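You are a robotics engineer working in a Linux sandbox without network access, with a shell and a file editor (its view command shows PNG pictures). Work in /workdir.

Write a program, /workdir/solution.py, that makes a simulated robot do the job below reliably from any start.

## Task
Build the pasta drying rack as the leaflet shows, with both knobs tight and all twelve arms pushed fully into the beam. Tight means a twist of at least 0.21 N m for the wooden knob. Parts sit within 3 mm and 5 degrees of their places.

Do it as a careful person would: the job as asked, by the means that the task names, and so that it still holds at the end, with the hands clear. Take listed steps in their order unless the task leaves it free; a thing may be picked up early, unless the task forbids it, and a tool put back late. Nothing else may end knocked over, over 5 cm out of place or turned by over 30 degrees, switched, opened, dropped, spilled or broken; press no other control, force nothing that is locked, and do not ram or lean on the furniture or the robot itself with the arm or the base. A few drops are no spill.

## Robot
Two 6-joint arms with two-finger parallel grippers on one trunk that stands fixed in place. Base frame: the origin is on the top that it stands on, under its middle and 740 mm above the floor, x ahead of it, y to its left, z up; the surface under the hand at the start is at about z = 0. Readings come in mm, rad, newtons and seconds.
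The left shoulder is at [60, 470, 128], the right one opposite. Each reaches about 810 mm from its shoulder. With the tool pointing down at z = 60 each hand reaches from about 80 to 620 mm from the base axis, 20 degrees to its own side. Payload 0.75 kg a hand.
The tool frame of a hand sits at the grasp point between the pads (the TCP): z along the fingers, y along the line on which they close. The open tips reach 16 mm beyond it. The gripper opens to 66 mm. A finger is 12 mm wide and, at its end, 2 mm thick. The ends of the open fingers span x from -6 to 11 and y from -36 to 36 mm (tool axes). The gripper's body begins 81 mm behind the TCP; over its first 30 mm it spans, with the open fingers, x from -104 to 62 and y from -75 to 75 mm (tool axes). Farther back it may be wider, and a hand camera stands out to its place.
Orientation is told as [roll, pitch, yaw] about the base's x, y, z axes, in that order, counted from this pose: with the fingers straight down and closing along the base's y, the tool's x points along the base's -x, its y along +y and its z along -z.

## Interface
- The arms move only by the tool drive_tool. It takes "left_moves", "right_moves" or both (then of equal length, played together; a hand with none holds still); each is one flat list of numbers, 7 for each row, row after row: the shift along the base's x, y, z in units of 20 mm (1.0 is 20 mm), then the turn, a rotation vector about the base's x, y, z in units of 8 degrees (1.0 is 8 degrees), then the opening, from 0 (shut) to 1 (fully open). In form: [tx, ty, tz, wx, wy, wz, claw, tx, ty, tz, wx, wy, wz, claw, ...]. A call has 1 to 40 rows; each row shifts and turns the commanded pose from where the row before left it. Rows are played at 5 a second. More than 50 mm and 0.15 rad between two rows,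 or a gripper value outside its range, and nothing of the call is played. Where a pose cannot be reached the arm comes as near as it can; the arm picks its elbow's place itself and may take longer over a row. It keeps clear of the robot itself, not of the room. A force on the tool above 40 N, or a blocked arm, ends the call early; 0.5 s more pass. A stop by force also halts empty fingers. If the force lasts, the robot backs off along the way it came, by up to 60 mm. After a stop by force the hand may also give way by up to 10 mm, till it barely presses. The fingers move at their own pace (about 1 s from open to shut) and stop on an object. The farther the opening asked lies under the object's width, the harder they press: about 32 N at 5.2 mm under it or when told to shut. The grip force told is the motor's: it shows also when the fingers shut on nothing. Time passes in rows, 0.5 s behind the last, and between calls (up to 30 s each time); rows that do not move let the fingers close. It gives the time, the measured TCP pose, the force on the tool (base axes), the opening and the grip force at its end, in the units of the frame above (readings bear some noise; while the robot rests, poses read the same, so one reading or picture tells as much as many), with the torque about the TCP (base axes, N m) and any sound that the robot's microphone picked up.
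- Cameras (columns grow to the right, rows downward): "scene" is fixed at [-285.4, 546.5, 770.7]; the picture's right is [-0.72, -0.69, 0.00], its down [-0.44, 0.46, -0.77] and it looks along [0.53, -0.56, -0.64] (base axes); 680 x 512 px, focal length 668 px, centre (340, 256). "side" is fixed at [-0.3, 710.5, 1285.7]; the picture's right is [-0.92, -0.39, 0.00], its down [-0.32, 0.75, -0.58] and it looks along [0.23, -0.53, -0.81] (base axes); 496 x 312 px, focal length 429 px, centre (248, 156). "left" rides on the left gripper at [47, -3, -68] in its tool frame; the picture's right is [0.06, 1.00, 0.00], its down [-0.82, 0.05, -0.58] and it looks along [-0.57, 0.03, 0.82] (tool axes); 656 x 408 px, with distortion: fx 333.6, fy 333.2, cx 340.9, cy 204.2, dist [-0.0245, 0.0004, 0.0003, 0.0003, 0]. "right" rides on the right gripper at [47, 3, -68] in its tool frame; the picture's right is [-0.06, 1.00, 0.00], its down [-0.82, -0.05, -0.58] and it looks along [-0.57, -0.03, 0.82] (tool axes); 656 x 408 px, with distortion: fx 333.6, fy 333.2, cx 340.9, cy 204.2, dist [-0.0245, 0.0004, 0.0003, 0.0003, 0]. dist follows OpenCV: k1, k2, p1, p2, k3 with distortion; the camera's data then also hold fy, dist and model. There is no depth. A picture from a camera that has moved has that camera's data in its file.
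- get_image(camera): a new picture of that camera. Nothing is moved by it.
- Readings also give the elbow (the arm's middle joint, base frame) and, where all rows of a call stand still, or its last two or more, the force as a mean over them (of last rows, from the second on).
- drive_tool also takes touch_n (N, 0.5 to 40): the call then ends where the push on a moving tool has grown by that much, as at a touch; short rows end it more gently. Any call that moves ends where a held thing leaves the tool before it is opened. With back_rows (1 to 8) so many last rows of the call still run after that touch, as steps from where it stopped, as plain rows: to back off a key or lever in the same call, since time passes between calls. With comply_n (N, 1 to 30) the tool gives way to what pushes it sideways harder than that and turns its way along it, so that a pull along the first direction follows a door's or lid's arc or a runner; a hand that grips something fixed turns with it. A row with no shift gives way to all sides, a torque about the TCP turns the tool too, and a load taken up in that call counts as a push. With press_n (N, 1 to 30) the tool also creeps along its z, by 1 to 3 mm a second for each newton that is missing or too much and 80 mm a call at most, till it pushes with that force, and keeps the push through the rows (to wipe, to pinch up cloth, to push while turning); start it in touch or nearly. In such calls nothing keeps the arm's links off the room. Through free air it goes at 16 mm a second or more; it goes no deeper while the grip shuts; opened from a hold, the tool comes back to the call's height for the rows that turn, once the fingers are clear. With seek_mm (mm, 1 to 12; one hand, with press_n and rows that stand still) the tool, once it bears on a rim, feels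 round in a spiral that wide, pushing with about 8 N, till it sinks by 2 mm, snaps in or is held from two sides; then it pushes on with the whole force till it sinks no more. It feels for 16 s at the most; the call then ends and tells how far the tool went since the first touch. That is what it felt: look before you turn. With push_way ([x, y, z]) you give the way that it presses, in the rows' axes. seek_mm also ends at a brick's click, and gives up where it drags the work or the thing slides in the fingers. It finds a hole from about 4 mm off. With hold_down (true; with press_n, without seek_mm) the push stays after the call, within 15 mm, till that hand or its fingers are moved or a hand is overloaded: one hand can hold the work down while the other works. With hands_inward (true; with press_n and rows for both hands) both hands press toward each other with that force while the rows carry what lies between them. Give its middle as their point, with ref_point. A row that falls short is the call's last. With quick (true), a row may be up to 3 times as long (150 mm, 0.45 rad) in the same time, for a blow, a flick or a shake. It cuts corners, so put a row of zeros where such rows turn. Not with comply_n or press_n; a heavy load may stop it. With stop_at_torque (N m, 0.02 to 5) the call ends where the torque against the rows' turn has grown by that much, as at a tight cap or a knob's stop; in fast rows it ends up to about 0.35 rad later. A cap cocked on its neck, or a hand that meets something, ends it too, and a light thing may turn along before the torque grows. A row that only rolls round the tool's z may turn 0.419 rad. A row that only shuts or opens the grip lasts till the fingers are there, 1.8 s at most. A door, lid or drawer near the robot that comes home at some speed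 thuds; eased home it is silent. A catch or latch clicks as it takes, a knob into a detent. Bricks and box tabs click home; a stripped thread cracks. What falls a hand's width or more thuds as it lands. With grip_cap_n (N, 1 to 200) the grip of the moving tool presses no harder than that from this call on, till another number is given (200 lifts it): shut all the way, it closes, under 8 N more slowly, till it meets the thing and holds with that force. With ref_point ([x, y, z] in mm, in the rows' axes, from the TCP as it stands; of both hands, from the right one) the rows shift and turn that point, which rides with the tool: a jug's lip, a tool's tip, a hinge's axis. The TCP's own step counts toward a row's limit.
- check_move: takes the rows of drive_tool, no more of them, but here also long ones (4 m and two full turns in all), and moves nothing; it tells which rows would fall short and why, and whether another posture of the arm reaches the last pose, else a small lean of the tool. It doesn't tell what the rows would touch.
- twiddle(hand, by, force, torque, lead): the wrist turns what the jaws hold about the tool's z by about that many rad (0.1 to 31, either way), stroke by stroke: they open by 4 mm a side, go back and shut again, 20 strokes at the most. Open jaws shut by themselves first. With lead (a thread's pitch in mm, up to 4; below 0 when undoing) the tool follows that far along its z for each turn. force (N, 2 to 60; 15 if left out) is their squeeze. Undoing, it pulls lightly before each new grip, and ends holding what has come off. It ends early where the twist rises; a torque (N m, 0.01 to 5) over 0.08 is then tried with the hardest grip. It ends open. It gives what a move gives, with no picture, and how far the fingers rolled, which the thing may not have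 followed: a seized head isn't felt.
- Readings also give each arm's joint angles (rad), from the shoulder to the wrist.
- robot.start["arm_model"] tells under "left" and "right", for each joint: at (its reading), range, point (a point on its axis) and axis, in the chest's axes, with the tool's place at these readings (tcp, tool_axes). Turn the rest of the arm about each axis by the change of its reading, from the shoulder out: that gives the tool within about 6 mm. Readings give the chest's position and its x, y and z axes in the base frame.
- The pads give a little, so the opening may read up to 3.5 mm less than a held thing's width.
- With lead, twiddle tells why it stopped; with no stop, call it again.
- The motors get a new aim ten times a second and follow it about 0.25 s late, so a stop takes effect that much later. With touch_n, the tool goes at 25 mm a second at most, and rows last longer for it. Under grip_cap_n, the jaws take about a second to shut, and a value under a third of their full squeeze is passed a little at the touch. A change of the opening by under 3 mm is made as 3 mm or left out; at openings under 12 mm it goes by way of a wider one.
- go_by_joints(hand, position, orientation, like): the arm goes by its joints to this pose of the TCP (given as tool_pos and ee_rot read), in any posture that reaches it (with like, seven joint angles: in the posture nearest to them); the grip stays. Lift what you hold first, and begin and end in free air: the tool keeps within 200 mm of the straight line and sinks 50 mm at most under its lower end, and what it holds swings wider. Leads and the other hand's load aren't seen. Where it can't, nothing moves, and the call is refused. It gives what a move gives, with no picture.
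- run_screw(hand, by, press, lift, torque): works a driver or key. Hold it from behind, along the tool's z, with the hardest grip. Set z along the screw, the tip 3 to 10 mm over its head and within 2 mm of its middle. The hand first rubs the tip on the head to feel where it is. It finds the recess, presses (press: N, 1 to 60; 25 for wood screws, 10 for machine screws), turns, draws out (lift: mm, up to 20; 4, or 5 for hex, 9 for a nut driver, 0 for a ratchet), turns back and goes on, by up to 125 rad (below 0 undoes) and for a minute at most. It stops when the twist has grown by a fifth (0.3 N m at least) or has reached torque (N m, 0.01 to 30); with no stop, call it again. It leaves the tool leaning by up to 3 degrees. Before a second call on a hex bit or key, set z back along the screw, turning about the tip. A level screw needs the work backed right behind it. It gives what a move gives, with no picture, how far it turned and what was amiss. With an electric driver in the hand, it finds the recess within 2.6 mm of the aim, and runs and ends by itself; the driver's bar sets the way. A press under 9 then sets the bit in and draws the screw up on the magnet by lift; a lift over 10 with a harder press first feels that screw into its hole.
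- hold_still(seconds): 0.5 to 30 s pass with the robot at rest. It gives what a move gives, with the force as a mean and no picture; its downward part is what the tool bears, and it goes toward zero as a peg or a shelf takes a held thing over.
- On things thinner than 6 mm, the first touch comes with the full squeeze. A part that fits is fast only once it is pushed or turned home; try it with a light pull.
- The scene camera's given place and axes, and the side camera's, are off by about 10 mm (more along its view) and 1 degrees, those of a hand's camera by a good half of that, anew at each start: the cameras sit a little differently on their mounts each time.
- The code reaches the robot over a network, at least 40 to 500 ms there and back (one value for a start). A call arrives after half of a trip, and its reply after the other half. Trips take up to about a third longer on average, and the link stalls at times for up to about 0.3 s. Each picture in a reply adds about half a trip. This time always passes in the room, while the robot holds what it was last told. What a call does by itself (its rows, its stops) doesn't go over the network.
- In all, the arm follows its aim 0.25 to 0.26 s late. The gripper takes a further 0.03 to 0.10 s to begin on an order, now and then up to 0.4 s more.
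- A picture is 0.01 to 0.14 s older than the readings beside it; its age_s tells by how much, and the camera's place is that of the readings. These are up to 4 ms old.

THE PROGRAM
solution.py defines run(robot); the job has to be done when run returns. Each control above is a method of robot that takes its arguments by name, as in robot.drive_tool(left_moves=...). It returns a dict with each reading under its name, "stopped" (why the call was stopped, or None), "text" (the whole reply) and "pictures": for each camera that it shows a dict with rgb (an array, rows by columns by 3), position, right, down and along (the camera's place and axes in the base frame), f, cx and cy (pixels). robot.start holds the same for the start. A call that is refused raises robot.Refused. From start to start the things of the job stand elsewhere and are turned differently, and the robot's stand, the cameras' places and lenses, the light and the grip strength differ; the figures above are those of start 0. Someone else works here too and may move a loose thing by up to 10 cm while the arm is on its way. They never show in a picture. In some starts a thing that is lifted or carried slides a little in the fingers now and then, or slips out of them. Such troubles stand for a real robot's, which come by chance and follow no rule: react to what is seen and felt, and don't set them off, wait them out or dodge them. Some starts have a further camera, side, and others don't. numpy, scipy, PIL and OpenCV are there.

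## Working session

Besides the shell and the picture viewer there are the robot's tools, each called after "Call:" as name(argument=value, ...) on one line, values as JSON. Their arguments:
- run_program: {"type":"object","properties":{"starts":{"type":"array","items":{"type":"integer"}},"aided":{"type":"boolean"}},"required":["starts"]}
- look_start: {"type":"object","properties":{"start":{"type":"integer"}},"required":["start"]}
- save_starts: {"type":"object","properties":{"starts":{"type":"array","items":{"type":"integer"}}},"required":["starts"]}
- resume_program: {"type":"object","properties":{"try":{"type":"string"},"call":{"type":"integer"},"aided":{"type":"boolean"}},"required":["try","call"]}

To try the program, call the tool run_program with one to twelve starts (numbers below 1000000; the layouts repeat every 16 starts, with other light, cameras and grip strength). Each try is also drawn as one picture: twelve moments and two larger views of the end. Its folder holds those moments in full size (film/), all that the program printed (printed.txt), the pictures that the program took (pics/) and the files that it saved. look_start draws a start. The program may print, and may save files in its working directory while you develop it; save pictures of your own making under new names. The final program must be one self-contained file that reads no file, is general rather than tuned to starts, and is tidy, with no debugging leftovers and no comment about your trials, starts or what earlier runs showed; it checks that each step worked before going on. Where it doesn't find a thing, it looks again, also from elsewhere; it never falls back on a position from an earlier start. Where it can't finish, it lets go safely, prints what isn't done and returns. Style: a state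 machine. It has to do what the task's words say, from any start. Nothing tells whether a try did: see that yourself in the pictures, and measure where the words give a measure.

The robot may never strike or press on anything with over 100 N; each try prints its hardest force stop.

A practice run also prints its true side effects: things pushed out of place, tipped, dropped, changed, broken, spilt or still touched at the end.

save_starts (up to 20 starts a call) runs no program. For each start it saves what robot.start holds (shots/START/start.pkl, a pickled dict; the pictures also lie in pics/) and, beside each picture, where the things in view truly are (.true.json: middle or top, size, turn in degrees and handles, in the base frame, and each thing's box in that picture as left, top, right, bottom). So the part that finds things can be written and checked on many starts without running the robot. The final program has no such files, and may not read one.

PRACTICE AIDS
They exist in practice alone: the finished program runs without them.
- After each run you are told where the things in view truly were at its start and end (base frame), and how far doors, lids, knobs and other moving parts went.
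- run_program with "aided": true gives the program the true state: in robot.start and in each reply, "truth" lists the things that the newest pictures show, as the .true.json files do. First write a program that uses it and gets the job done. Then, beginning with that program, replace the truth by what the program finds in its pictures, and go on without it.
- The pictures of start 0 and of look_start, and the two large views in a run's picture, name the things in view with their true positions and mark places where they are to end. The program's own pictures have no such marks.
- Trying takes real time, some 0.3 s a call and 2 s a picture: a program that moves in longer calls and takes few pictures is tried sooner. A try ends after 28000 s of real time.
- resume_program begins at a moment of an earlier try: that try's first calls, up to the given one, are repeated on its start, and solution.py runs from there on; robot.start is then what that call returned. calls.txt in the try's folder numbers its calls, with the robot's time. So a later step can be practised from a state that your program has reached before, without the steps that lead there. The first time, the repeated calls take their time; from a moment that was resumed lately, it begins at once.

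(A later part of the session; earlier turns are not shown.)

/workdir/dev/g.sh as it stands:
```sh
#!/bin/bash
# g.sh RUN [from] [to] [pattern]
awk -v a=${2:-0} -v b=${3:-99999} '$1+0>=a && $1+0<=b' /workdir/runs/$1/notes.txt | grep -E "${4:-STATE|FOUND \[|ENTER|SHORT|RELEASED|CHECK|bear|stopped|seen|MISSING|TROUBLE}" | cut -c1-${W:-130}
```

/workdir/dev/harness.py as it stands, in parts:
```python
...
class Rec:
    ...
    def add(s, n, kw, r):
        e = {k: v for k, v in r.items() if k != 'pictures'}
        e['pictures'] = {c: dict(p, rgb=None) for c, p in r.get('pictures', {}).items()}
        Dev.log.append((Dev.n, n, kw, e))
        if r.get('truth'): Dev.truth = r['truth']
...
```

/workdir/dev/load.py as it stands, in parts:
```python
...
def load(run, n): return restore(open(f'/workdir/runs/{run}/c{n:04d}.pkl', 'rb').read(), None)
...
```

View /workdir/runs/049_start28/film.png

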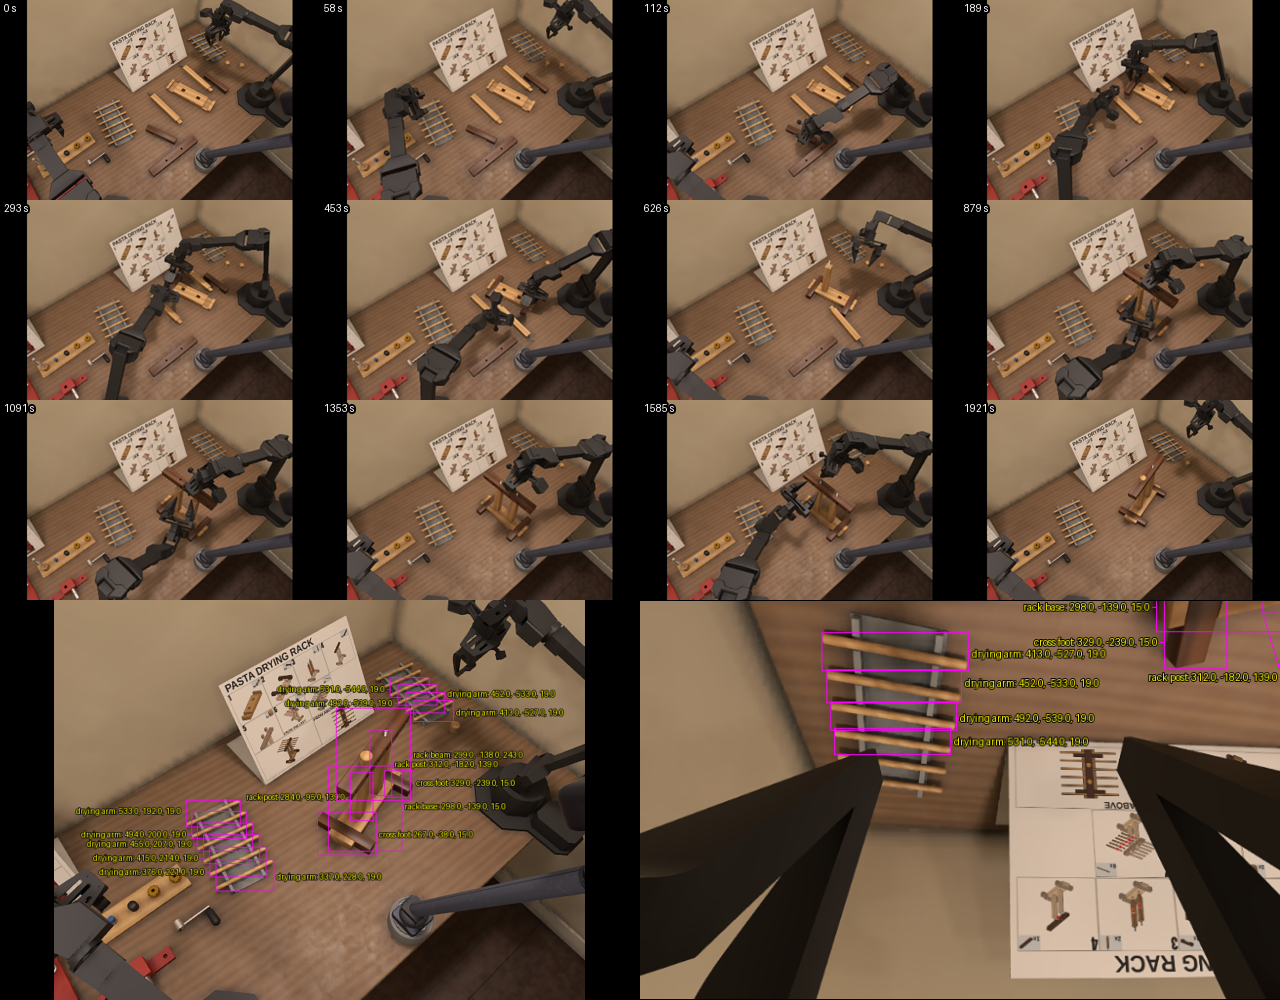

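```bash
cd /workdir && cat > dev/t65.py <<'E'
"""t65 RUN a b: when the base truly moved"""
import pickle,sys,numpy as np
run=sys.argv[1]; a,b=int(sys.argv[2]),int(sys.argv[3]); name=sys.argv[4] if len(sys.argv)>4 else 'base'
log=pickle.load(open(f'runs/{run}/log.pkl','rb')); last=None
for k,c,kw,e in log:
    B=[t for t in e.get('truth') or [] if name in t['name']]
    if a<=k<=b and B:
        now=np.array([*B[0]['centre'],B[0]['yaw'],B[0]['tilt']])
        if last is None or np.abs(now-last).max()>2.5: print(k,c,now); last=now
E
python3 dev/t65.py 049_start28 700 1064;  W=150 dev/g.sh 049_start28 969 1001 '.' | grep -v -E 'residual|settle|sense| arm | post '
```

```text
700 drive_tool [235. -84.  15.  95.   0.]
962 drive_tool [ 295. -126.   18. -164.    5.]
964 drive_tool [ 297. -126.   15. -164.    0.]
1001 drive_tool [ 295. -129.   15. -163.    0.]
1011 drive_tool [ 298. -139.   15. -163.    0.]
1044 drive_tool [ 299. -138.   18. -163.    4.]
1046 drive_tool [ 298. -139.   15. -163.    0.]
969 drive_tool {'right_moves': 2} t1715.6 p[283.5, -80.7, 275.3] F[1.7, 3.0, 2.7] M[-0.16, 0.24, 0.26] gap27.0 
969   twist 0.32 0.26
969 TWIST [0.   0.   0.   0.   0.   0.   0.2  0.32]
970 drive_tool {'right_moves': 4} t1717.1 p[282.7, -81.6, 275.5] F[-5.0, -9.4, -5.7] M[0.33, -0.07, 0.02] gap27.0 
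971 drive_tool {'right_moves': 1} t1718.7 p[282.8, -82.1, 275.6] F[-3.6, -7.7, -5.2] M[0.28, -0.02, 0.06] gap41.8 
972 drive_tool {'right_moves': 5} t1720.5 p[283.8, -80.6, 298.7] F[-7.5, -13.6, -8.5] M[0.13, -0.11, 0.02] gap41.8 
972 STATE check knob 5
973 drive_tool {'left_moves': 5} t1722.5 p[239.7, -19.4, 294.4] F[4.7, -11.1, -2.4] M[-0.3, -0.05, -0.03] gap66.1 
974 picture left
974   follow left beam 31 n151 s0.47 p0.09 e9.00 NO  [-2.4 0.5 -0.8 | 0.2 0.2 0.3] chi 3
974   follow left knob 17 n46 s1.00 p1.00 e9.00 ok  [2.4 -2.9 0.5 | 0.7 -0.1 -0.4] chi 2
974 CHECK knob True [0.1 -0.1 1.1 | 0.5 -0.1 0.0] short 1.1 +- 1.3 p1.00 e9.00
975 drive_tool {'left_moves': 27} t1729.3 p[312.7, 534.5, 310.0] F[0.6, -0.6, -5.6] M[-0.07, -0.32, -0.03] gap66.1 
976 drive_tool {'right_moves': 21} t1734.6 p[280.9, -145.3, 330.8] F[4.5, 5.8, 3.2] M[0.0, -0.17, -0.14] gap65.7 
977 picture right
977   follow right beam 31 n220 s0.45 p0.21 e0.21 NO  [-3.7 -3.5 -0.2 | 0.3 0.2 -1.0] chi 7
977   follow right knob 17 n40 s0.94 p1.00 e9.00 ok  [-0.4 0.7 -1.9 | 0.3 0.1 0.1] chi 1
977 CHECK knob True [-0.0 0.0 -1.6 | 0.3 0.1 0.0] short -1.6 +- 1.3 p1.00 e9.00
978 drive_tool {'right_moves': 12} t1738.3 p[319.1, -445.1, 311.8] F[6.4, 1.3, 4.9] M[0.12, -0.2, 0.04] gap65.7 
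979 drive_tool {'left_moves': 17} t1742.7 p[280.7, -13.4, 284.4] F[-6.9, 7.7, 0.0] M[0.09, -0.04, -0.37] gap66.1 
980 picture left
980   follow left beam 31 n316 s0.41 p0.20 e0.50 NO  [0.2 1.1 0.8 | 0.0 -0.1 -0.3] chi 1
980   follow left knob 17 n63 s0.97 p1.00 e9.00 ok  [-0.2 -1.8 -5.1 | -0.7 0.7 -0.3] chi 3
980 CHECK knob True [-0.0 -0.1 1.3 | -0.8 0.7 -0.0] short 1.3 +- 1.1 p1.00 e9.00
980 STATE choose knob 5
980 STATE fetch knob 6
981 drive_tool {'left_moves': 17} t1747.6 p[312.5, 532.9, 311.7] F[6.7, 0.9, 3.4] M[-0.01, -0.33, -0.02] gap66.1 
982 drive_tool {'right_moves': 15} t1751.4 p[329.5, -535.6, 90.7] F[-0.4, -0.1, 3.3] M[0.08, 0.22, 0.01] gap65.7 
983 picture right
983   follow right knob 21 n55 s0.95 p1.00 e9.00 ok  [0.5 0.0 -0.3 | -0.0 0.0 0.0] chi 2
984 drive_tool {'right_moves': 5} t1753.6 p[331.2, -534.3, 51.9] F[0.8, -0.6, 4.1] M[-0.05, 0.29, 0.04] gap46.0 
985 picture right
985   follow right knob 21 n58 s0.99 p1.00 e9.00 ok  [0.0 0.0 -0.0 | -0.0 0.0 0.0] chi 1
986 drive_tool {'right_moves': 5} t1755.8 p[329.7, -533.4, 23.2] F[-0.1, 0.4, 4.2] M[0.12, 0.2, -0.07] gap46.0 
987 picture right
987   follow right knob 21 n66 s0.99 p0.98 e9.00 ok  [-0.2 0.2 -0.1 | 0.0 0.0 0.0] chi 1
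988 drive_tool {'right_moves': 1} t1757.3 p[331.3, -535.1, 22.2] F[1.2, -0.2, 4.8] M[0.13, 0.21, -0.04] gap46.0 
989 drive_tool {'right_moves': 1} t1758.2 p[330.6, -533.4, 21.6] F[3.2, -0.3, 3.3] M[-0.04, 0.17, 0.06] gap46.0 
990 drive_tool {'right_moves': 1} t1759.5 p[329.5, -533.6, 21.2] F[2.8, -1.0, 1.8] M[0.09, 0.11, -0.03] gap26.2 
991 drive_tool {'right_moves': 6} t1761.5 p[331.0, -533.2, 81.7] F[0.9, -0.2, -7.1] M[-0.11, -0.24, 0.05] gap26.2 
991 STATE insert knob 6
992 drive_tool {'right_moves': 40} t1770.3 p[208.7, -110.6, 322.9] F[-2.5, -8.6, -5.3] M[-0.24, 0.0, -0.09] gap26.2 
993 drive_tool {'right_moves': 3} t1771.7 p[187.0, -92.7, 322.5] F[-2.1, -7.9, -7.1] M[0.24, -0.02, 0.04] gap26.2 
994 drive_tool {'left_moves': 32} t1779.3 p[141.7, -29.2, 282.8] F[0.9, -1.2, 3.8] M[-0.24, -0.02, 0.14] gap66.1 
995 picture left
995   follow left beam 31 n279 s0.46 p0.27 e0.00 NO  [1.4 -0.1 -1.2 | -0.5 -0.1 -1.2] chi 6
995   follow left knob 17 n61 s0.97 p0.93 e9.00 ok  [1.0 -2.6 -0.6 | 1.2 0.4 -0.2] chi 3
995   follow left knob 21 n55 s0.99 p1.00 e9.00 ok  [-0.0 0.7 0.9 | -0.1 -0.2 0.0] chi 1
996 picture right
996   follow right beam 31 n47 s0.56 p0.17 e9.00 NO  [-0.1 -0.1 -0.1 | 0.1 -0.1 1.2] chi 3
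996   follow right knob 21 n38 s0.96 p0.97 e9.00 ok  [0.1 0.2 -0.2 | -0.1 -0.1 -0.0] chi 1
996   seen [-2.0 -0.7 31.3 | 0.2 24.5 0.5]
996 TROUBLE the beam is not where it should be
996 STATE recover knob 6
997 drive_tool {'left_moves': 32} t1787.7 p[311.4, 534.4, 310.8] F[0.8, -0.6, -6.3] M[0.17, -0.27, 0.05] gap66.1 
998 drive_tool {'right_moves': 1} t1788.7 p[186.0, -91.0, 323.6] F[-0.2, -3.3, -2.0] M[0.09, 0.0, 0.01] gap26.2 
999 drive_tool {'right_moves': 6} t1790.6 p[185.8, -92.0, 357.2] F[-1.3, -9.0, -8.8] M[0.22, -0.13, 0.03] gap26.2 
1000 drive_tool {'right_moves': 40} t1794.4 p[317.3, -179.2, 293.9] F[-4.4, -6.3, -5.5] M[0.2, -0.05, 0.02] gap26.2 stops so far: 1, the hardest at 42
1000 TROUBLE stopped in row 16 (right hand): the force on the tool passed its limit at 42 N (the readings are from after the stop); the commanded pose
1000 STATE recover knob 6
1001 drive_tool {'right_moves': 1} t1795.4 p[317.4, -179.4, 293.9] F[-3.6, -6.0, -6.3] M[0.22, -0.1, 0.05] gap26.2 stops so far: 1, the hardest at 42 
```

```bash
cd /workdir && cat src/g_room.py; sed -n 1,72p src/d_arm.py
```

```text
from f_hand import *  # dev
from scipy.sparse.csgraph import dijkstra


# ---------------------------------------------------------------- the room, and ways through it

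COUNTS = {'base': 1, 'beam': 1, 'post': 2, 'foot': 2, 'arm': 12, 'knob': 2}
MARGIN = 20.0   # mm to keep from everything on a free move
SURE = 4.0      # outline points that suffice to tell a post's stud from its tenon


class Part(Node):
    """A thing on the table. Once it is in the rack, `seat` tells where. `fit` is how it showed last.

    `sense` sums up how much the pictures speak for its lying this way round."""

    def __init__(self, kind, T, parent):
        super().__init__(T, parent)
        self.kind, self.seat, self.fit, self.sense = kind, None, None, SURE

    @property
    def shape(self):
        return SHAPES[self.kind]

    def balls(self, T):
        balls = self.shape.balls()
        return np.column_stack([apply(T, balls[:, :3]), balls[:, 3]])


class Solids:
    """Rounded boxes and balls to keep clear of."""

    def __init__(self, shapes=()):
        self.items, self.balls = [], np.zeros((0, 4))
        self.shapes(shapes)

    def arm(self, hand, postures=()):
        centres, radii = hand.balls(np.array([hand.q, *postures]), hand.gap)
        self.balls = np.column_stack([centres.reshape(-1, 3), np.tile(radii, len(centres))])
        return self

    def box(self, low, high, T=np.eye(4), radius=0.0):
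        self.items.append((inv(T @ shift(*np.add(low, high) / 2)), np.subtract(high, low) / 2, radius))

    def rod(self, a, b, radius):
        axis = unit(np.subtract(b, a))
        across = unit(np.cross(axis, [0.6, 0.5, 0.62]))
        self.box((0, 0, 0), (norm(np.subtract(b, a)), 0, 0), pose(np.array([axis, across, np.cross(axis, across)]).T, a), radius)

    def shapes(self, placed):
        for shape, T in placed:
            for low, high in shape.boxes:
                self.box(low, high, T)
            for a, b, radius in shape.rods:
                inset = min(radius, norm(b - a) / 2 - 1) * unit(b - a)
                self.rod(*apply(T, [a + inset, b - inset]), 1.1 * radius)
        return self

    def distance(self, centres, radii):
        """The least distance of the balls from the solids, for each set of centres."""
        least = np.full(centres.shape[:-1], 500.0)
        for back, half, radius in self.items:
            out = np.abs(centres @ back[:3, :3].T + back[:3, 3]) - half
            least = np.minimum(least, np.sqrt((np.maximum(out, 0) ** 2).sum(-1)) + np.minimum(out.max(-1), 0) - radius)
        if len(self.balls):
            others, sizes = self.balls[:, :3], self.balls[:, 3]
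            squares = (centres ** 2).sum(-1)[..., None] + (others ** 2).sum(-1) - 2 * centres @ others.T
            least = np.minimum(least, (np.sqrt(np.maximum(squares, 0)) - sizes).min(-1))
        return (least - radii).min(-1)


class Room:
    """Everything that has been found, and what that leaves free for the arms."""

    def __init__(self, start):
        self.belief = Belief()
        self.hands = [Hand(name, self.belief, start) for name in ('left', 'right')]
        self.cameras = {hand.name: hand.camera for hand in self.hands}
        self.cameras['scene'] = self.belief.add(Node(View(start['pictures']['scene']).given), spread((8, 8, 16), 0.9))
        self.parts, self.leaflet, self.trays = [], None, []
        self.hints, self.glimpses = [], []   # kinds and points: to look at yet, and where a part showed in part
        self.shunned = []   # tool poses at which a grasp has failed
        self.back_wall, self.right_wall, self.left_bound = 800.0, -760.0, 345.0

    def other(self, hand):
        return self.hands[hand is self.hands[0]]

    def all(self, kind):
        return [part for part in self.parts if part.kind == kind]

    def missing(self, kind):
        return COUNTS[kind] - len(self.all(kind))

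    def forget(self, part):
        """The part is no longer where it was, and is to be looked for round there."""
        self.parts.remove(part)
        self.hints += [(part.kind, part.place * [[1, 1, 0]] + off * EY) for off in (90, -90, 0)]
        self.hints.append((part.kind, part.balls(part.world)[[0, -1], :3] * [1, 1, 0]))

    def glimpse(self, kind, ends):
        if sum(norm((ends - before).mean(0)) < 40 for _, before in self.glimpses) < 3:
            self.glimpses.append((kind, ends))
            self.hints.append((kind, ends))

    def find_trays(self):
        """Arms that lie side by side are in a tray, which holds six of them across two combs."""
        rest = self.all('arm')
        while rest:
            T = rest[0].world
            places = apply(inv(T), [arm.place for arm in rest])
            row = (np.abs(places[:, 0]) < 12) & (np.abs(places[:, 1]) < 220)
            if row.sum() > 1:
                self.trays.append((T, places[row, 1].max() - 220, places[row, 1].min() + 220))
            rest = [arm for arm, taken in zip(rest, row) if not taken]

    @property
    def base(self):
        return self.all('base')[0]

    def fixtures(self):
        """Walls, the robot's own stands, the leaflet and the neighbouring work place."""
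        solids = Solids()
        solids.box((self.back_wall, -2000, -100), (2000, 2000, 2000))
        solids.box((-2000, -2000, -100), (2000, self.right_wall, 2000))
        for x, y, z in ((200, self.left_bound, 40), (200, 500, 150), (470, 440, 270)):
            solids.box((x, y, -100), (2000, 2000, z))
        solids.rod((0, 0, 0), (0, 0, 50), 52)
        solids.rod((0, 0, 50), (-180, 0, 585), 32)
        for hand in self.hands:
            x, y, _ = hand.stand.place
            solids.rod((x, y, 0), (x, y, 70), 100)
            solids.box((x - 200, y - 85, -20), (x + 85, y + 85, 0), radius=22)
        if self.leaflet is not None:
            solids.box((0, -212, 0), (6, 212, 302), self.leaflet.world @ pose(ry(30 * DEG)))
            solids.box((0, -212, 0), (190, 212, 4), self.leaflet.world)
        return solids

    def obstacles(self, skip=(), table=True, fixtures=True):
        solids = self.fixtures() if fixtures else Solids()
        if table:
            solids.box((-2000, -2000, -500), (2000, 2000, 0))
        for T, low, high in self.trays:
            for x0, x1, top in ((-44, -36, 1), (-36, 36, -14), (36, 44, 1)):
                solids.box((x0, low, -19), (x1, high, top), T)
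        return solids.shapes((part.shape, part.world) for part in self.parts if part not in skip)

    def route(self, hand, goal):
        """Postures that lead freely to the goal, if any: the shortest way over a random road map, checked as needed."""
        solids = self.obstacles([hand.load]).arm(self.other(hand))
        extra = () if hand.load is None else hand.load.balls(hand.load.T)
        gap, ends = max(hand.gap, hand.opening), np.array([hand.q, goal])
        at_ends = solids.distance(*hand.balls(ends, gap, extra))

        def free(q):
            needed = np.minimum((at_ends - 2 + 0.12 * travel(q[:, None], ends)).min(1), MARGIN)
            return (solids.distance(*hand.balls(q, gap, extra)) >= needed) & (stand_off(q) > min(*stand_off(ends), 12) - 2)

        def passable(a, b):
            q = np.linspace(a, b, int(travel(a, b) / 14) + 2)
            return free(q[::5]).all() and free(q).all()

        if passable(*ends):
            return [goal]
        rng = np.random.default_rng(0)
        retreats = hand.posture(np.array([shift(z=up) @ T @ shift(z=-back) for T in hand.pose_at(ends)
                                          for up in (0, 40, 90, 160, 240) for back in (0, 50, 110) if up or back]))
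        for count, scatter in ((10, 0.25), (100, 0.25), (250, 0.6)):
            drawn = ends[0] + rng.uniform(-0.1, 1.1, (count, 1)) * (ends[1] - ends[0]) + rng.normal(0, scatter, (count, 6))
            drawn[:, 1] -= rng.uniform(0, 0.6, count)
            stops = np.clip(np.concatenate([retreats, [hand.home], (ends + hand.home) / 2, drawn]), LOW, HIGH)
            stops = np.concatenate([ends, stops[free(stops)]])
            lengths, checked = travel(stops[:, None], stops) + 30, set()
            for _ in range(400):
                total, before = dijkstra(lengths, indices=1, return_predecessors=True)
                if not np.isfinite(total[0]):
                    break
                way = [0]
                while way[-1] != 1:
                    way.append(before[way[-1]])
                for a, b in zip(way, way[1:]):
                    if (a, b) not in checked and not passable(stops[a], stops[b]):
                        lengths[a, b] = lengths[b, a] = np.inf
                        break
                    checked.add((a, b))
                else:
                    return list(stops[way[1:]])
        return []
from c_match import *  # dev
from scipy.optimize import least_squares


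# ---------------------------------------------------------------- an arm's kinematics, from its shoulder

AXES = np.array([EZ, EY, EY, EX, EY, EX])
CROSS = np.array([skew(axis) for axis in AXES])
OFFSETS = np.array([(0, 0, 0), (0, 0, 0), (59.55, 0, 300), (300, 0, 0), (0, 0, 0), (0, 0, 0)])
FLANGE = pose(ry(np.pi / 2), (199.7, 0, 0))
LOW = np.array([-2.9, -1.6, 0.62, -2.9, 0.25, -2.9])
HIGH = np.array([2.9, 1.17, 2.95, 2.9, 2.14, 2.9])
GUARDED = np.array([(x, side * y, z, distance) for side in (-1, 1) for x, y, z, distance in
                    ((0, 31, 3, 135), (0, 32, -43, 153), (-2, 30, -85, 172), (-95, 12, -156, 156))])


def links(q):
    """The poses of the six links, for one posture or a stack of them."""
    angle = (np.asarray(q) - [0, 0, np.pi / 2, 0, 0, 0])[..., None, None]
    T = np.zeros(angle.shape[:-2] + (4, 4))
    T[..., :3, :3] = np.eye(3) + np.sin(angle) * CROSS + (1 - np.cos(angle)) * (CROSS @ CROSS)
    T[..., :3, 3], T[..., 3, 3] = OFFSETS, 1
    for j in range(1, 6):
        T[..., j, :, :] = T[..., j - 1, :, :] @ T[..., j, :, :]
    return T


def fk(q):
    return links(q)[..., 5, :, :] @ FLANGE


def ik(T):
    """The elbow-up posture with the wrist bent forward, for one tool pose or a stack of them."""
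    x, y, z = np.moveaxis(T[..., :3, 3] - FLANGE[0, 3] * T[..., :3, 2], -1, 0)
    upper, fore, crank = norm(OFFSETS[2]), norm(OFFSETS[3]), np.arctan2(OFFSETS[2, 0], OFFSETS[2, 2])
    bend = np.arccos(np.clip((x * x + y * y + z * z - upper ** 2 - fore ** 2) / (2 * upper * fore), -1, 1))
    lean = np.arctan2(np.hypot(x, y), z) - np.arctan2(fore * np.sin(bend), upper + fore * np.cos(bend))
    q = np.stack([np.arctan2(y, x), lean - crank, bend + crank] + [0 * x] * 3, -1)
    M = np.swapaxes(links(q)[..., 2, :3, :3], -1, -2) @ T[..., :3, :3] @ FLANGE[:3, :3].T
    q[..., 3] = np.arctan2(M[..., 1, 0], -M[..., 2, 0])
    q[..., 4] = np.arccos(np.clip(M[..., 0, 0], -1, 1))
    q[..., 5] = np.arctan2(M[..., 0, 1], M[..., 0, 2])
    return q


def stand_off(q):
    """The robot keeps some points of the tool at a distance from the arm's stand. By how many mm they are farther."""
    T = fk(q)
    points = GUARDED[:, :3] @ np.swapaxes(T[..., :3, :3], -1, -2) + T[..., None, :3, 3]
    points[..., 2] = np.maximum(points[..., 2] + 90, 0)
    return (norm(points, axis=-1) - GUARDED[:, 3]).min(-1)


def leeway(q):
    """About how far a joint can turn before the posture is one that the arm cannot take."""
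    return np.minimum(np.minimum(q - LOW, HIGH - q).min(-1), stand_off(q) / 250)


def jacobian(q):
    """How the tool moves, in its own axes, with each joint."""
    L = links(q)
    tool = L[5] @ FLANGE
    axes = np.einsum('jab,jb->ja', L[:, :3, :3], AXES)
    return np.concatenate([np.cross(axes, tool[:3, 3] - L[:, :3, 3]) @ tool[:3, :3], axes @ tool[:3, :3]], 1).T


def within_limits(q):
    """The posture within the joints' ranges that has the tool in the same place, if need be at a lean."""
    low, high = LOW - 0.04, HIGH + 0.03
    if (low < q).all() and (q < high).all():
        return q
    return least_squares(lambda near: between(fk(near), fk(q)) * [1, 1, 1, 40, 40, 40], np.clip(q, LOW, HIGH), bounds=(low, high)).x
```

```bash
cd /workdir; W=150 dev/g.sh 049_start28 945 969 '.' | grep -v -E 'residual|settle|sense| arm | post '; echo; for r in 047 048 049; do for f in runs/${r}_start*/notes.txt; do awk '/TWIST/{l=$0} /STATE check knob/{if(l!=""){sub(/.*TWIST/,"",l); gsub(/ +/," ",l); printf "%s ", l}; l=""}' $f; echo; done; done | grep -v '^$'
```

```text
945 drive_tool {'right_moves': 14} t1682.0 p[281.0, -79.7, 277.0] F[-4.7, -8.4, -0.6] M[-0.2, 0.13, 0.03] gap26.2 
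945 TWIST [0. 0. 0. 0. 0. 0.]
946 drive_tool {'right_moves': 1} t1683.0 p[281.1, -80.1, 276.9] F[-1.3, -2.4, -0.4] M[0.33, -0.09, 0.01] gap26.2 
947 drive_tool {'right_moves': 1} t1684.3 p[280.9, -80.8, 276.7] F[-1.5, -1.8, -4.1] M[0.24, -0.07, 0.01] gap44.1 
948 drive_tool {'right_moves': 14} t1687.9 p[280.6, -81.8, 280.5] F[-6.4, -11.8, -8.1] M[0.26, -0.07, 0.02] gap44.1 
949 picture right
949   follow right beam 31 n69 s0.98 p0.97 e9.00 ok  [0.0 0.1 0.3 | -0.1 -0.0 0.0] chi 0
949   follow right knob 17 n66 s0.97 p0.93 e9.00 ok  [-0.2 0.3 -0.9 | 0.3 0.1 -0.0] chi 1
950 drive_tool {'right_moves': 1} t1689.3 p[281.5, -80.0, 281.7] F[-4.1, -4.8, -2.5] M[-0.23, 0.03, -0.03] gap44.1 
951 drive_tool {'right_moves': 1} t1690.2 p[281.9, -78.7, 275.4] F[5.4, 11.9, 7.4] M[-0.26, 0.03, -0.01] gap44.1 
952 drive_tool {'right_moves': 1} t1691.2 p[282.0, -78.7, 273.5] F[1.9, 4.7, -2.8] M[0.03, -0.09, -0.04] gap44.1 
953 drive_tool {'right_moves': 1} t1692.3 p[281.9, -78.7, 273.9] F[2.6, 4.0, -0.5] M[0.05, -0.03, 0.04] gap27.0 
954 drive_tool {'right_moves': 1} t1693.5 p[281.6, -80.0, 274.2] F[-4.7, -5.6, -0.8] M[0.31, -0.09, 0.02] gap27.0 
955 drive_tool {'right_moves': 12} t1696.6 p[281.1, -79.1, 273.4] F[-6.6, -12.7, -5.5] M[0.48, -0.14, 0.05] gap27.0 
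956 drive_tool {'right_moves': 2} t1697.7 p[281.2, -79.0, 273.3] F[-4.0, -6.8, 0.2] M[0.42, -0.05, 0.09] gap27.0 
956   twist 0.07 0.09
957 drive_tool {'right_moves': 2} t1698.8 p[281.2, -79.2, 273.3] F[-4.2, -6.1, -0.1] M[0.37, -0.04, 0.07] gap27.0 
957   twist 0.09 0.07
958 drive_tool {'right_moves': 2} t1700.1 p[281.4, -78.5, 273.1] F[-0.6, -0.2, 0.5] M[0.32, -0.03, 0.07] gap27.0 
958   twist 0.07 0.07
959 drive_tool {'right_moves': 2} t1701.2 p[281.5, -78.8, 273.1] F[1.7, 2.5, 0.7] M[0.31, 0.03, 0.18] gap27.0 
959   twist 0.20 0.18
959 TWIST [0.  0.  0.  0.  0.  0.  0.2]
960 drive_tool {'right_moves': 1} t1702.2 p[281.6, -79.8, 273.2] F[-4.4, -7.3, -3.2] M[0.35, -0.06, -0.01] gap27.0 
961 drive_tool {'right_moves': 1} t1704.1 p[281.8, -80.2, 273.3] F[-3.9, -6.9, -5.8] M[0.25, -0.04, -0.01] gap43.7 
962 drive_tool {'right_moves': 14} t1708.2 p[285.1, -81.5, 276.4] F[-1.3, -3.5, -1.7] M[0.31, -0.04, -0.03] gap45.2 
963 picture right
963   follow right beam 31 n77 s0.74 p0.33 e0.71 NO  [1.1 -2.1 -0.6 | -0.1 0.0 -0.0] chi 2
963   follow right knob 17 n65 s0.81 p0.35 e9.00 NO  [-5.5 -2.7 4.3 | -0.1 -0.3 -0.3] chi 11
964 drive_tool {'right_moves': 4} t1710.3 p[283.1, -80.8, 280.3] F[4.8, 7.1, 0.9] M[-0.19, 0.07, -0.02] gap45.2 
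965 drive_tool {'right_moves': 1} t1711.2 p[279.9, -78.2, 275.8] F[8.6, 15.4, 9.1] M[-0.26, 0.05, -0.03] gap45.2 
966 drive_tool {'right_moves': 1} t1712.2 p[282.5, -78.6, 275.6] F[-7.7, -13.1, -8.0] M[0.27, -0.05, 0.06] gap45.2 
967 drive_tool {'right_moves': 1} t1713.5 p[283.6, -79.0, 275.4] F[-4.7, -9.0, -0.5] M[0.26, 0.03, 0.01] gap27.0 
968 drive_tool {'right_moves': 1} t1714.5 p[283.0, -80.6, 275.3] F[-6.9, -10.4, -4.8] M[0.34, -0.27, -0.02] gap27.0 
969 drive_tool {'right_moves': 2} t1715.6 p[283.5, -80.7, 275.3] F[1.7, 3.0, 2.7] M[-0.16, 0.24, 0.26] gap27.0 
969   twist 0.32 0.26
969 TWIST [0.   0.   0.   0.   0.   0.   0.2  0.32]

 [0. 0. 0. 0. 0. 0. 0.28]  [0. 0. 0. 0. 0. 0. 0.05 0.12 0.23 0.32] 
 [0. 0. 0. 0. 0. 0. 0.15 0.36]  [0. 0. 0. 0. 0. 0. 0.01 0.23 0.33] 
 [0. 0. 0. 0. 0. 0. 0.06 0.3 ]  [0. 0. 0. 0. 0. 0. 0.05 0.32] 
 [0. 0. 0. 0. 0. 0. 0.2 0.31]  [0. 0. 0. 0. 0. 0. 0.2 0.33] 
 [0. 0. 0. 0. 0. 0. 0.12 0.3 ]  [0. 0. 0. 0. 0. 0. 0.06 0.27 0.3 ] 
 [0. 0. 0. 0. 0. 0. 0.12 0.37]  [0. 0. 0. 0. 0. 0. 0.25 0.37] 
 [0. 0. 0. 0. 0. 0. 0.05 0.1 0.09 0.28]  [0. 0. 0. 0. 0. 0. 0.19 0.28] 
 [0. 0. 0. 0. 0. 0. 0.14]  [0.29]  [0. 0. 0. 0. 0. 0. 0.09 0.31] 
 [0. 0. 0. 0. 0. 0. 0.07 0.3 ]  [0. 0. 0. 0. 0. 0. 0.01 0.26 0.35] 
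 [0. 0. 0. 0. 0. 0. 0.04 0.35]  [0. 0. 0. 0. 0. 0. 0.12 0.29] 
 [0. 0. 0. 0. 0. 0. 0.05 0.3 ]  [0. 0. 0. 0. 0. 0. 0.02 0.03 0.27 0.35] 
 [0. 0. 0. 0. 0. 0. 0.03 0.2 0.31] 
 [0. 0. 0. 0. 0. 0. 0.07 0.23 0.39]  [0. 0. 0. 0. 0. 0. 0.25 0.29] 
 [0. 0. 0. 0. 0. 0. 0.06 0.34] 
 [0. 0. 0. 0. 0. 0. 0.07 0.32] 
 [0. 0.]  [0.09 0.1 0.08 0.08 0.05 0.34] 
 [0. 0. 0. 0. 0.]  [0.06 0.13 0.31]  [0. 0. 0. 0. 0. 0. 0.06 0.14 0.35] 
 [0. 0. 0.]  [0.07 0.09 0.07 0.25 0.29]  [0. 0. 0. 0. 0. 0. 0.12 0.2 0.31] 
 [0. 0. 0. 0. 0. 0. 0.11 0.3 ] 
 [0. 0. 0. 0. 0. 0. 0.11 0.38]  [0. 0. 0. 0. 0. 0. 0.12 0.33] 
 [0. 0. 0. 0. 0. 0. 0. 0.31]  [0. 0. 0. 0. 0. 0. 0.04 0.08 0.32] 
 [0. 0. 0. 0. 0. 0. 0.03 0.2 0.3 ]  [0. 0. 0. 0. 0. 0. 0.18 0.3 ] 
 [0. 0. 0. 0. 0. 0. 0.11 0.23 0.41]  [0. 0. 0. 0. 0. 0. 0.09 0.1 0.31] 
 [0. 0. 0. 0. 0. 0. 0.2 0.32] 
 [0. 0. 0. 0. 0. 0. 0.05 0.34]  [0. 0. 0. 0. 0. 0. 0.23 0.36] 
 [0. 0. 0. 0. 0. 0. 0.06 0.26 0.42]  [0. 0. 0. 0. 0. 0. 0.24 0.29] 
 [0. 0. 0. 0. 0. 0. 0.22 0.36]  [0. 0. 0. 0. 0. 0. 0.29] 
```

```bash
cd /workdir && W=125 dev/g.sh 049_start27 478 545 'STATE|TROUBLE|follow right foot|follow left foot|candidate.*foot' | grep -v choose | sed -n 1,60p; echo; grep -n -E "TROUBLE|DROP" runs/049_start26/notes.txt | cut -c1-110
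```

```text
479   follow right foot 32 n173 s0.98 p0.99 e0.98 ok  [-0.1 0.2 -0.1 | -0.1 -0.1 0.0] chi 0
480   follow left foot 32 n69 s0.97 p0.93 e0.83 ok  [0.1 -0.1 0.1 | 0.0 -0.1 0.1] chi 2
480 TROUBLE the foot does not go in
480 STATE recover foot 1
485   follow left foot 15 n79 s0.95 p0.96 e0.88 ok  [-0.3 -0.4 0.5 | 0.1 0.0 0.1] chi 7
485   follow left foot 32 n74 s1.00 p1.00 e1.00 ok  [0.1 -0.0 0.0 | 0.0 -0.1 0.1] chi 1
490   follow left foot 15 n45 s0.91 p0.87 e0.77 ok  [-0.3 -0.5 0.7 | 0.1 0.0 -0.1] chi 8
490   follow left foot 32 n85 s0.99 p1.00 e1.00 ok  [-0.1 -0.7 -0.5 | 0.3 0.1 -0.1] chi 2
493   follow right foot 15 n103 s0.98 p0.97 e1.00 ok  [1.1 -0.7 -0.4 | -0.1 0.1 0.2] chi 4
493 STATE search foot 1
496   follow left foot 15 n57 s0.98 p1.00 e1.00 ok  [-0.8 0.0 0.4 | -0.0 0.1 0.1] chi 7
496 STATE search foot 1
498   follow left foot 15 n55 s1.00 p1.00 e1.00 ok  [-0.4 -0.3 0.2 | -0.1 0.0 0.4] chi 11
498 STATE search foot 1
500   follow left foot 15 n104 s0.97 p0.98 e0.88 ok  [0.0 -0.5 -0.5 | -0.1 -0.1 0.1] chi 4
500 STATE search foot 1
502   candidate left foot [430. -50.  35.] s0.91 p0.83 fill 0.66  share 0.66 
502 TROUBLE a part is nowhere to be seen: foot
502 STATE recover foot 1
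505   follow right foot 15 n86 s1.00 p0.97 e1.00 ok  [0.2 -0.5 0.0 | -0.1 0.1 0.1] chi 3
505 STATE search foot 1
508 STATE search foot 1
510   candidate left foot [384. -18.  35.] s0.85 p0.67 fill 1.00 warm 1.00 spill 0.00 lighter -0.91 share 0.43 FOUND
510 STATE search foot 1
513   follow left foot 15 n39 s1.00 p1.00 e1.00 ok  [0.0 0.1 -0.2 | -0.0 0.1 -0.0] chi 4
513 STATE search foot 1
515   candidate left foot [401. -54.  35.] s0.87 p0.68 fill 1.00 warm 1.00 spill 0.00 lighter -1.05 share 0.53 FOUND
515 STATE search foot 1
518   follow right foot 15 n114 s0.97 p1.00 e1.00 ok  [0.2 -0.4 -0.3 | -0.1 -0.1 0.3] chi 9
518 STATE search foot 1
521   follow left foot 15 n62 s0.99 p0.97 e0.89 ok  [-0.1 0.1 0.1 | -0.1 0.0 -0.0] chi 2
521 STATE search foot 1
524 STATE search foot 1
526 STATE search foot 1
528   follow right foot 15 n45 s0.98 p0.98 e1.00 ok  [0.0 -0.1 -0.2 | -0.0 -0.1 0.1] chi 13
528 TROUBLE a part is nowhere to be seen: foot
528 STATE recover foot 1
531   follow left foot 15 n80 s0.98 p0.99 e1.00 ok  [0.1 -1.2 -0.1 | -0.0 -0.0 -0.1] chi 4
531 STATE search foot 1
533   candidate left foot [424. -31.  35.] s0.86 p0.91 fill 1.00 warm 1.00 spill 0.00 lighter -0.82 share 0.48 FOUND
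533 STATE search foot 1
536   follow right foot 15 n96 s1.00 p1.00 e1.00 ok  [0.2 -0.2 -0.1 | -0.1 0.0 0.2] chi 4
536 STATE search foot 1
539 STATE search foot 1
541 STATE search foot 1
543 STATE search foot 1

266:42 TROUBLE the post is not where it was
1243:328 DROP 3
1244:328 TROUBLE test drop
1341:346 TROUBLE the post is not where it was
1514:394 TROUBLE stopped in row 4 (right hand): the force on the tool passed its limit at 40 N (the readings a
3720:1117 DROP 6
3721:1117 TROUBLE test drop
3770:1129 TROUBLE a part is nowhere to be seen: knob
3818:1139 TROUBLE the knob is not where it was
3851:1147 TROUBLE the knob is not where it was
3930:1172 TROUBLE the knob is not where it was
3966:1181 TROUBLE the knob is not where it was
4053:1209 TROUBLE the knob is not where it was
```

```bash
cd /workdir && cat > dev/t66.py <<'E'
"""t66 RUN KIND: z and x traces of failed entries"""
import glob,sys,re
run,kind=sys.argv[1:3]; want=sys.argv[3] if len(sys.argv)>3 else '0'; variants=sys.argv[4] if len(sys.argv)>4 else '01'
for f in sorted(glob.glob(f'runs/{run}_start*/notes.txt')):
    tr=[];last=None;eyes=set()
    for l in open(f):
        w=l.split()
        if ' bear ' in l:
            v=re.findall(r'\[([^\[\]]*)\|',l)[-1].split(); tr.append('%s,%s,%s'%tuple(v))
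        elif ' seen ' in l and len(tr)<2: tr=[]
        elif 'ENTER' in w: last=(w[0],list(tr),l.split(None,3)[3].strip()); tr=[]
        elif 'picture' in w[:2]: eyes.add(w[2][0])
        elif 'TRIAL' in w:
            if w[2]==kind and w[4]==want and w[3] in variants: print(f[14:16],last[0],'v'+w[3],''.join(sorted(eyes)),' '.join(last[1][:6]),'=>',last[2])
            eyes=set()
E
python3 dev/t66.py 049 beam; echo; python3 dev/t66.py 049 knob
```

```text
21 617 v0 lr 4.0,-1.5,-2.1 -0.4,0.9,-2.1 -2.4,-1.3,-2.3 -5.7,-0.3,-2.0 -6.4,-0.3,-1.4 -4.7,-0.3,-1.1 => [-1.0 -1.1 -3.0 | 5.1 0.7 -1.0]
22 565 v0 lr 3.2,-1.8,-1.9 -0.8,1.2,-2.8 -3.3,-1.9,-2.5 -5.9,-1.0,-2.7 -5.0,0.0,-0.7 -2.6,-0.5,-1.4 => [-1.8 -2.2 -3.0 | -4.2 0.7 2.5]
23 639 v0 lr 3.2,-0.3,-2.0 1.3,1.4,-2.1 -2.7,-2.0,-2.2 -6.8,-1.3,-2.3 -7.9,-2.1,-0.0 -6.6,-1.5,-0.5 => [-4.0 0.1 -1.4 | 3.8 0.8 1.7]
25 559 v1 lr 4.9,-0.8,-1.8 2.9,0.7,-3.3 -0.6,-2.4,-3.1 -4.6,-0.7,-2.6 -5.6,1.2,-2.8 -4.7,0.4,-5.0 => [-3.3 -3.0 -4.6 | -5.6 -0.5 0.6]
25 678 v1 lr 4.6,-0.2,-1.0 0.5,0.8,-3.4 -3.9,-2.1,-2.9 -7.2,-1.2,-2.7 -8.4,0.7,-2.8 -5.3,0.6,-3.2 => [-4.1 -3.5 -6.1 | -6.2 -0.3 -0.5]
26 605 v0 lr 2.7,-0.6,-2.5 0.2,1.6,-2.3 -2.5,-1.3,-2.2 -6.7,0.2,-2.0 -6.6,1.0,-2.6 -4.4,0.5,-2.9 => [-4.9 -1.0 -3.8 | -6.5 0.4 -3.1]
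26 621 v1 lr 3.3,0.7,-3.0 0.8,2.4,-3.1 -2.1,0.8,-2.8 -5.9,1.0,-2.6 -5.8,1.1,-2.7 -5.2,0.6,-2.9 => [-0.3 -0.6 -7.8 | -8.1 -0.1 -0.9]
26 671 v0 lr 0.5,-2.2,1.1 -1.1,0.7,-1.8 -4.9,-2.7,-1.7 -6.9,-1.4,-2.3 -8.5,-0.1,-4.0 -6.3,-0.3,-3.8 => [-4.5 0.7 -5.1 | 7.8 0.5 2.1]
26 686 v1 lr 4.0,-0.0,-1.6 0.6,1.6,-3.0 -2.3,-0.2,-2.9 -5.8,0.1,-2.9 -7.7,0.5,-3.0 -6.5,0.7,-4.8 => [-3.9 -3.0 -6.4 | -9.5 -0.3 1.3]
28 474 v1 lr 3.7,-1.1,-4.2 1.0,0.7,-3.9 -1.7,-0.9,-3.6 -5.2,-0.1,-3.3 -3.0,0.1,-1.3 -1.8,-0.5,-1.2 => [2.2 -0.4 -3.6 | -5.8 0.2 0.0]
28 525 v0 lr 2.8,1.6,-1.3 0.0,3.3,-1.1 -2.5,-0.0,-3.0 -6.1,0.9,-2.8 -6.9,2.0,-0.2 -6.1,2.9,-0.2 => [-1.2 0.8 -5.9 | -6.9 0.1 -3.3]
28 584 v0 lr 3.6,0.2,-2.3 1.2,1.6,-2.0 -2.3,-1.4,-1.9 -5.6,0.2,-1.8 -4.3,0.3,-0.2 -2.9,0.3,-0.2 => [1.5 -1.7 -4.4 | -7.8 0.4 -0.8]
29 575 v0 lr 3.7,-0.9,-2.1 0.3,0.6,-2.5 -1.3,-1.9,-2.4 -5.0,-0.8,-2.2 -4.3,-0.7,-0.5 -3.1,-0.2,-0.8 => [-0.9 -1.7 -1.0 | -2.6 0.1 3.5]
29 591 v1 lr 4.4,-0.3,-2.6 2.0,0.9,-3.2 -1.5,-1.5,-2.9 -4.3,-0.5,-2.8 -5.2,-0.4,-1.6 -2.6,-1.6,-1.9 => [-2.5 -2.3 -4.1 | -7.2 0.2 1.5]
29 643 v0 lr 3.1,0.2,-2.5 0.8,1.2,-2.4 -2.6,-0.9,-2.1 -6.1,-0.0,-1.6 -4.9,-0.1,-2.4 -3.8,0.2,-2.5 => [-1.1 -1.5 -3.3 | -6.0 0.5 3.5]
29 660 v1 lr 5.2,0.3,-1.9 1.5,1.3,-3.2 -1.7,-2.1,-3.0 -5.1,-0.6,-2.7 -4.9,0.9,-2.4 -3.9,0.2,-2.6 => [-1.5 -1.3 -3.7 | -6.1 0.6 2.9]

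20 723 v0 lr -0.4,-2.5,-12.4 1.5,-3.1,-18.2 1.6,-3.2,-23.7 2.4,-3.4,-29.1 2.4,-3.4,-34.5 2.6,-3.6,-38.5 => [-0.3 -1.0 -0.1 | -0.1 0.4 1.1]
20 794 v1 lr 4.4,-0.0,0.6 2.6,1.5,-2.2 -1.8,-0.2,-1.2 -4.5,0.0,-1.2 -3.2,-0.2,-0.2 2.9,1.0,-0.1 => [1.4 2.3 0.1 | -0.6 0.9 0.2]
21 718 v1 lr 3.9,-0.9,-2.4 0.9,0.4,-2.8 -2.6,-2.6,-2.6 -5.2,-1.2,-2.6 -4.2,0.0,0.3 1.8,0.2,0.1 => [2.1 0.2 0.2 | -0.3 1.1 -0.2]
21 760 v0 lr 2.8,1.7,-0.7 0.1,2.7,-0.8 -2.7,1.3,-0.8 -4.3,1.6,-0.6 -3.4,1.1,0.5 2.1,0.9,0.3 => [3.3 0.9 0.3 | 0.6 0.8 -0.7]
21 1039 v0 lr 2.4,-1.2,-2.0 -0.4,-1.4,-2.1 -3.6,-3.2,-2.1 -5.4,-3.3,-2.0 -5.5,-1.1,-0.2 0.1,0.2,-0.5 => [0.5 0.3 -0.2 | -0.4 0.6 0.3]
22 673 v1 lr 1.3,-2.9,-13.4 1.6,-2.6,-18.5 1.6,-2.7,-23.6 2.3,-3.1,-29.2 1.9,-2.7,-35.1 2.5,-2.4,-38.8 => [3.0 -0.8 0.2 | -0.2 0.4 0.6]
22 734 v1 lr 4.8,1.3,-2.3 3.2,3.0,-2.2 -1.7,-1.3,-1.6 -3.0,-1.2,-1.7 -2.9,0.2,0.2 -0.3,0.9,0.1 => [-0.5 1.6 0.2 | -0.4 0.4 -0.2]
22 778 v0 lr 4.5,0.5,-0.1 2.3,2.8,-1.0 -0.5,-0.5,-0.8 -3.3,0.3,-0.7 -3.1,0.9,0.5 2.7,0.5,-0.0 => [2.7 1.2 0.3 | 0.3 0.4 -0.1]
22 1005 v1 lr 4.6,1.7,-2.0 1.0,3.2,-1.1 -1.4,-1.5,-0.6 -4.3,0.6,-0.9 -4.6,0.3,-0.1 -0.6,1.6,-0.5 => [-0.6 2.7 -1.0 | -0.3 0.3 -0.3]
23 796 v0 lr 3.4,-0.4,-1.5 0.4,2.2,-1.5 -3.3,-0.5,-1.6 -3.7,-0.1,-1.6 -4.3,-0.6,0.2 0.2,-0.6,-0.2 => [2.1 -0.3 0.3 | 0.1 0.5 -0.5]
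23 1014 v0 lr 3.1,-1.1,-2.2 1.6,-0.2,-2.4 -1.7,-2.2,-2.0 -3.9,-2.2,-2.0 -4.6,-0.4,-0.5 0.2,0.8,-0.5 => [0.8 0.5 -0.5 | -0.3 0.8 0.4]
25 774 v1 lr -2.8,-2.3,-14.6 -2.5,-2.6,-21.0 -3.3,-2.9,-28.2 -3.1,-3.1,-35.3 -3.3,-1.4,-38.2 -3.7,-0.0,-38.2 => [-2.2 -0.5 -0.2 | -0.6 0.4 -0.4]
26 788 v1 lr 2.9,0.5,-2.6 1.8,1.3,-2.6 -3.3,-2.0,-5.1 -5.1,-0.9,-5.0 -6.4,-1.9,-5.2 => [-1.6 -0.4 -3.7 | 5.0 -7.2 -1.1]
26 831 v0 lr 3.5,0.7,-0.9 -0.3,0.6,-1.4 -2.6,-1.4,-1.5 -5.3,-0.7,-1.6 -6.1,-1.7,-4.9 => [1.5 -1.2 -3.8 | -1.8 -4.8 -2.7]
28 773 v0 lr 0.2,0.3,-10.1 1.8,1.0,-15.7 2.2,0.7,-21.7 2.4,0.5,-26.1 3.0,0.3,-31.6 2.7,0.6,-36.9 => [3.2 -0.2 -0.0 | -0.5 0.5 0.2]
28 789 v1 lr 3.6,0.1,-2.9 0.3,0.2,-2.9 -2.6,-2.3,-2.8 -5.1,-1.1,-2.5 -4.5,-0.5,0.2 0.6,1.8,0.1 => [-1.1 1.0 0.4 | -0.4 0.6 1.3]
29 811 v0 lr 3.7,-0.0,-1.3 1.3,1.6,-1.4 -0.4,0.1,-1.3 -3.2,0.3,-1.4 -4.6,0.3,0.1 0.1,-0.7,0.1 => [-4.0 -1.5 0.4 | 0.1 0.4 1.3]
29 826 v1 lr 3.4,-0.8,-3.0 0.0,0.5,-3.0 -3.3,-2.2,-2.6 -4.5,-1.6,-2.6 -4.4,-0.6,0.0 0.8,-0.7,-0.4 => [1.1 -0.5 -0.6 | -0.4 0.7 -0.2]
29 1029 v0 lr 2.2,0.1,-2.3 2.3,0.3,-2.2 -0.4,-3.2,-2.1 -3.4,-1.8,-2.3 -3.1,-0.5,-0.4 0.2,0.4,-0.8 => [0.6 0.4 -0.5 | -0.4 0.3 -0.1]
29 1045 v1 lr 5.0,-1.9,-1.9 1.4,-1.9,-2.7 -1.6,-3.2,-2.5 -3.5,-2.2,-2.5 -3.4,-1.2,-0.3 -0.1,0.5,-1.0 => [-1.2 -0.8 -0.6 | 0.2 0.2 0.7]
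30 696 v0 lr 2.6,-0.1,-1.7 0.8,1.7,-1.1 -1.0,0.1,-1.5 -3.9,0.9,-1.5 -4.8,0.4,0.1 0.2,-0.1,-0.2 => [2.2 -0.2 0.1 | 0.4 0.5 -1.7]
31 804 v0 lr 3.6,-0.7,-2.1 2.7,0.1,-2.2 -2.0,-2.3,-2.0 -4.4,-0.7,-1.7 -4.9,-1.4,-0.2 0.3,-0.1,-0.6 => [-2.2 0.2 0.0 | 0.1 0.1 0.4]
```

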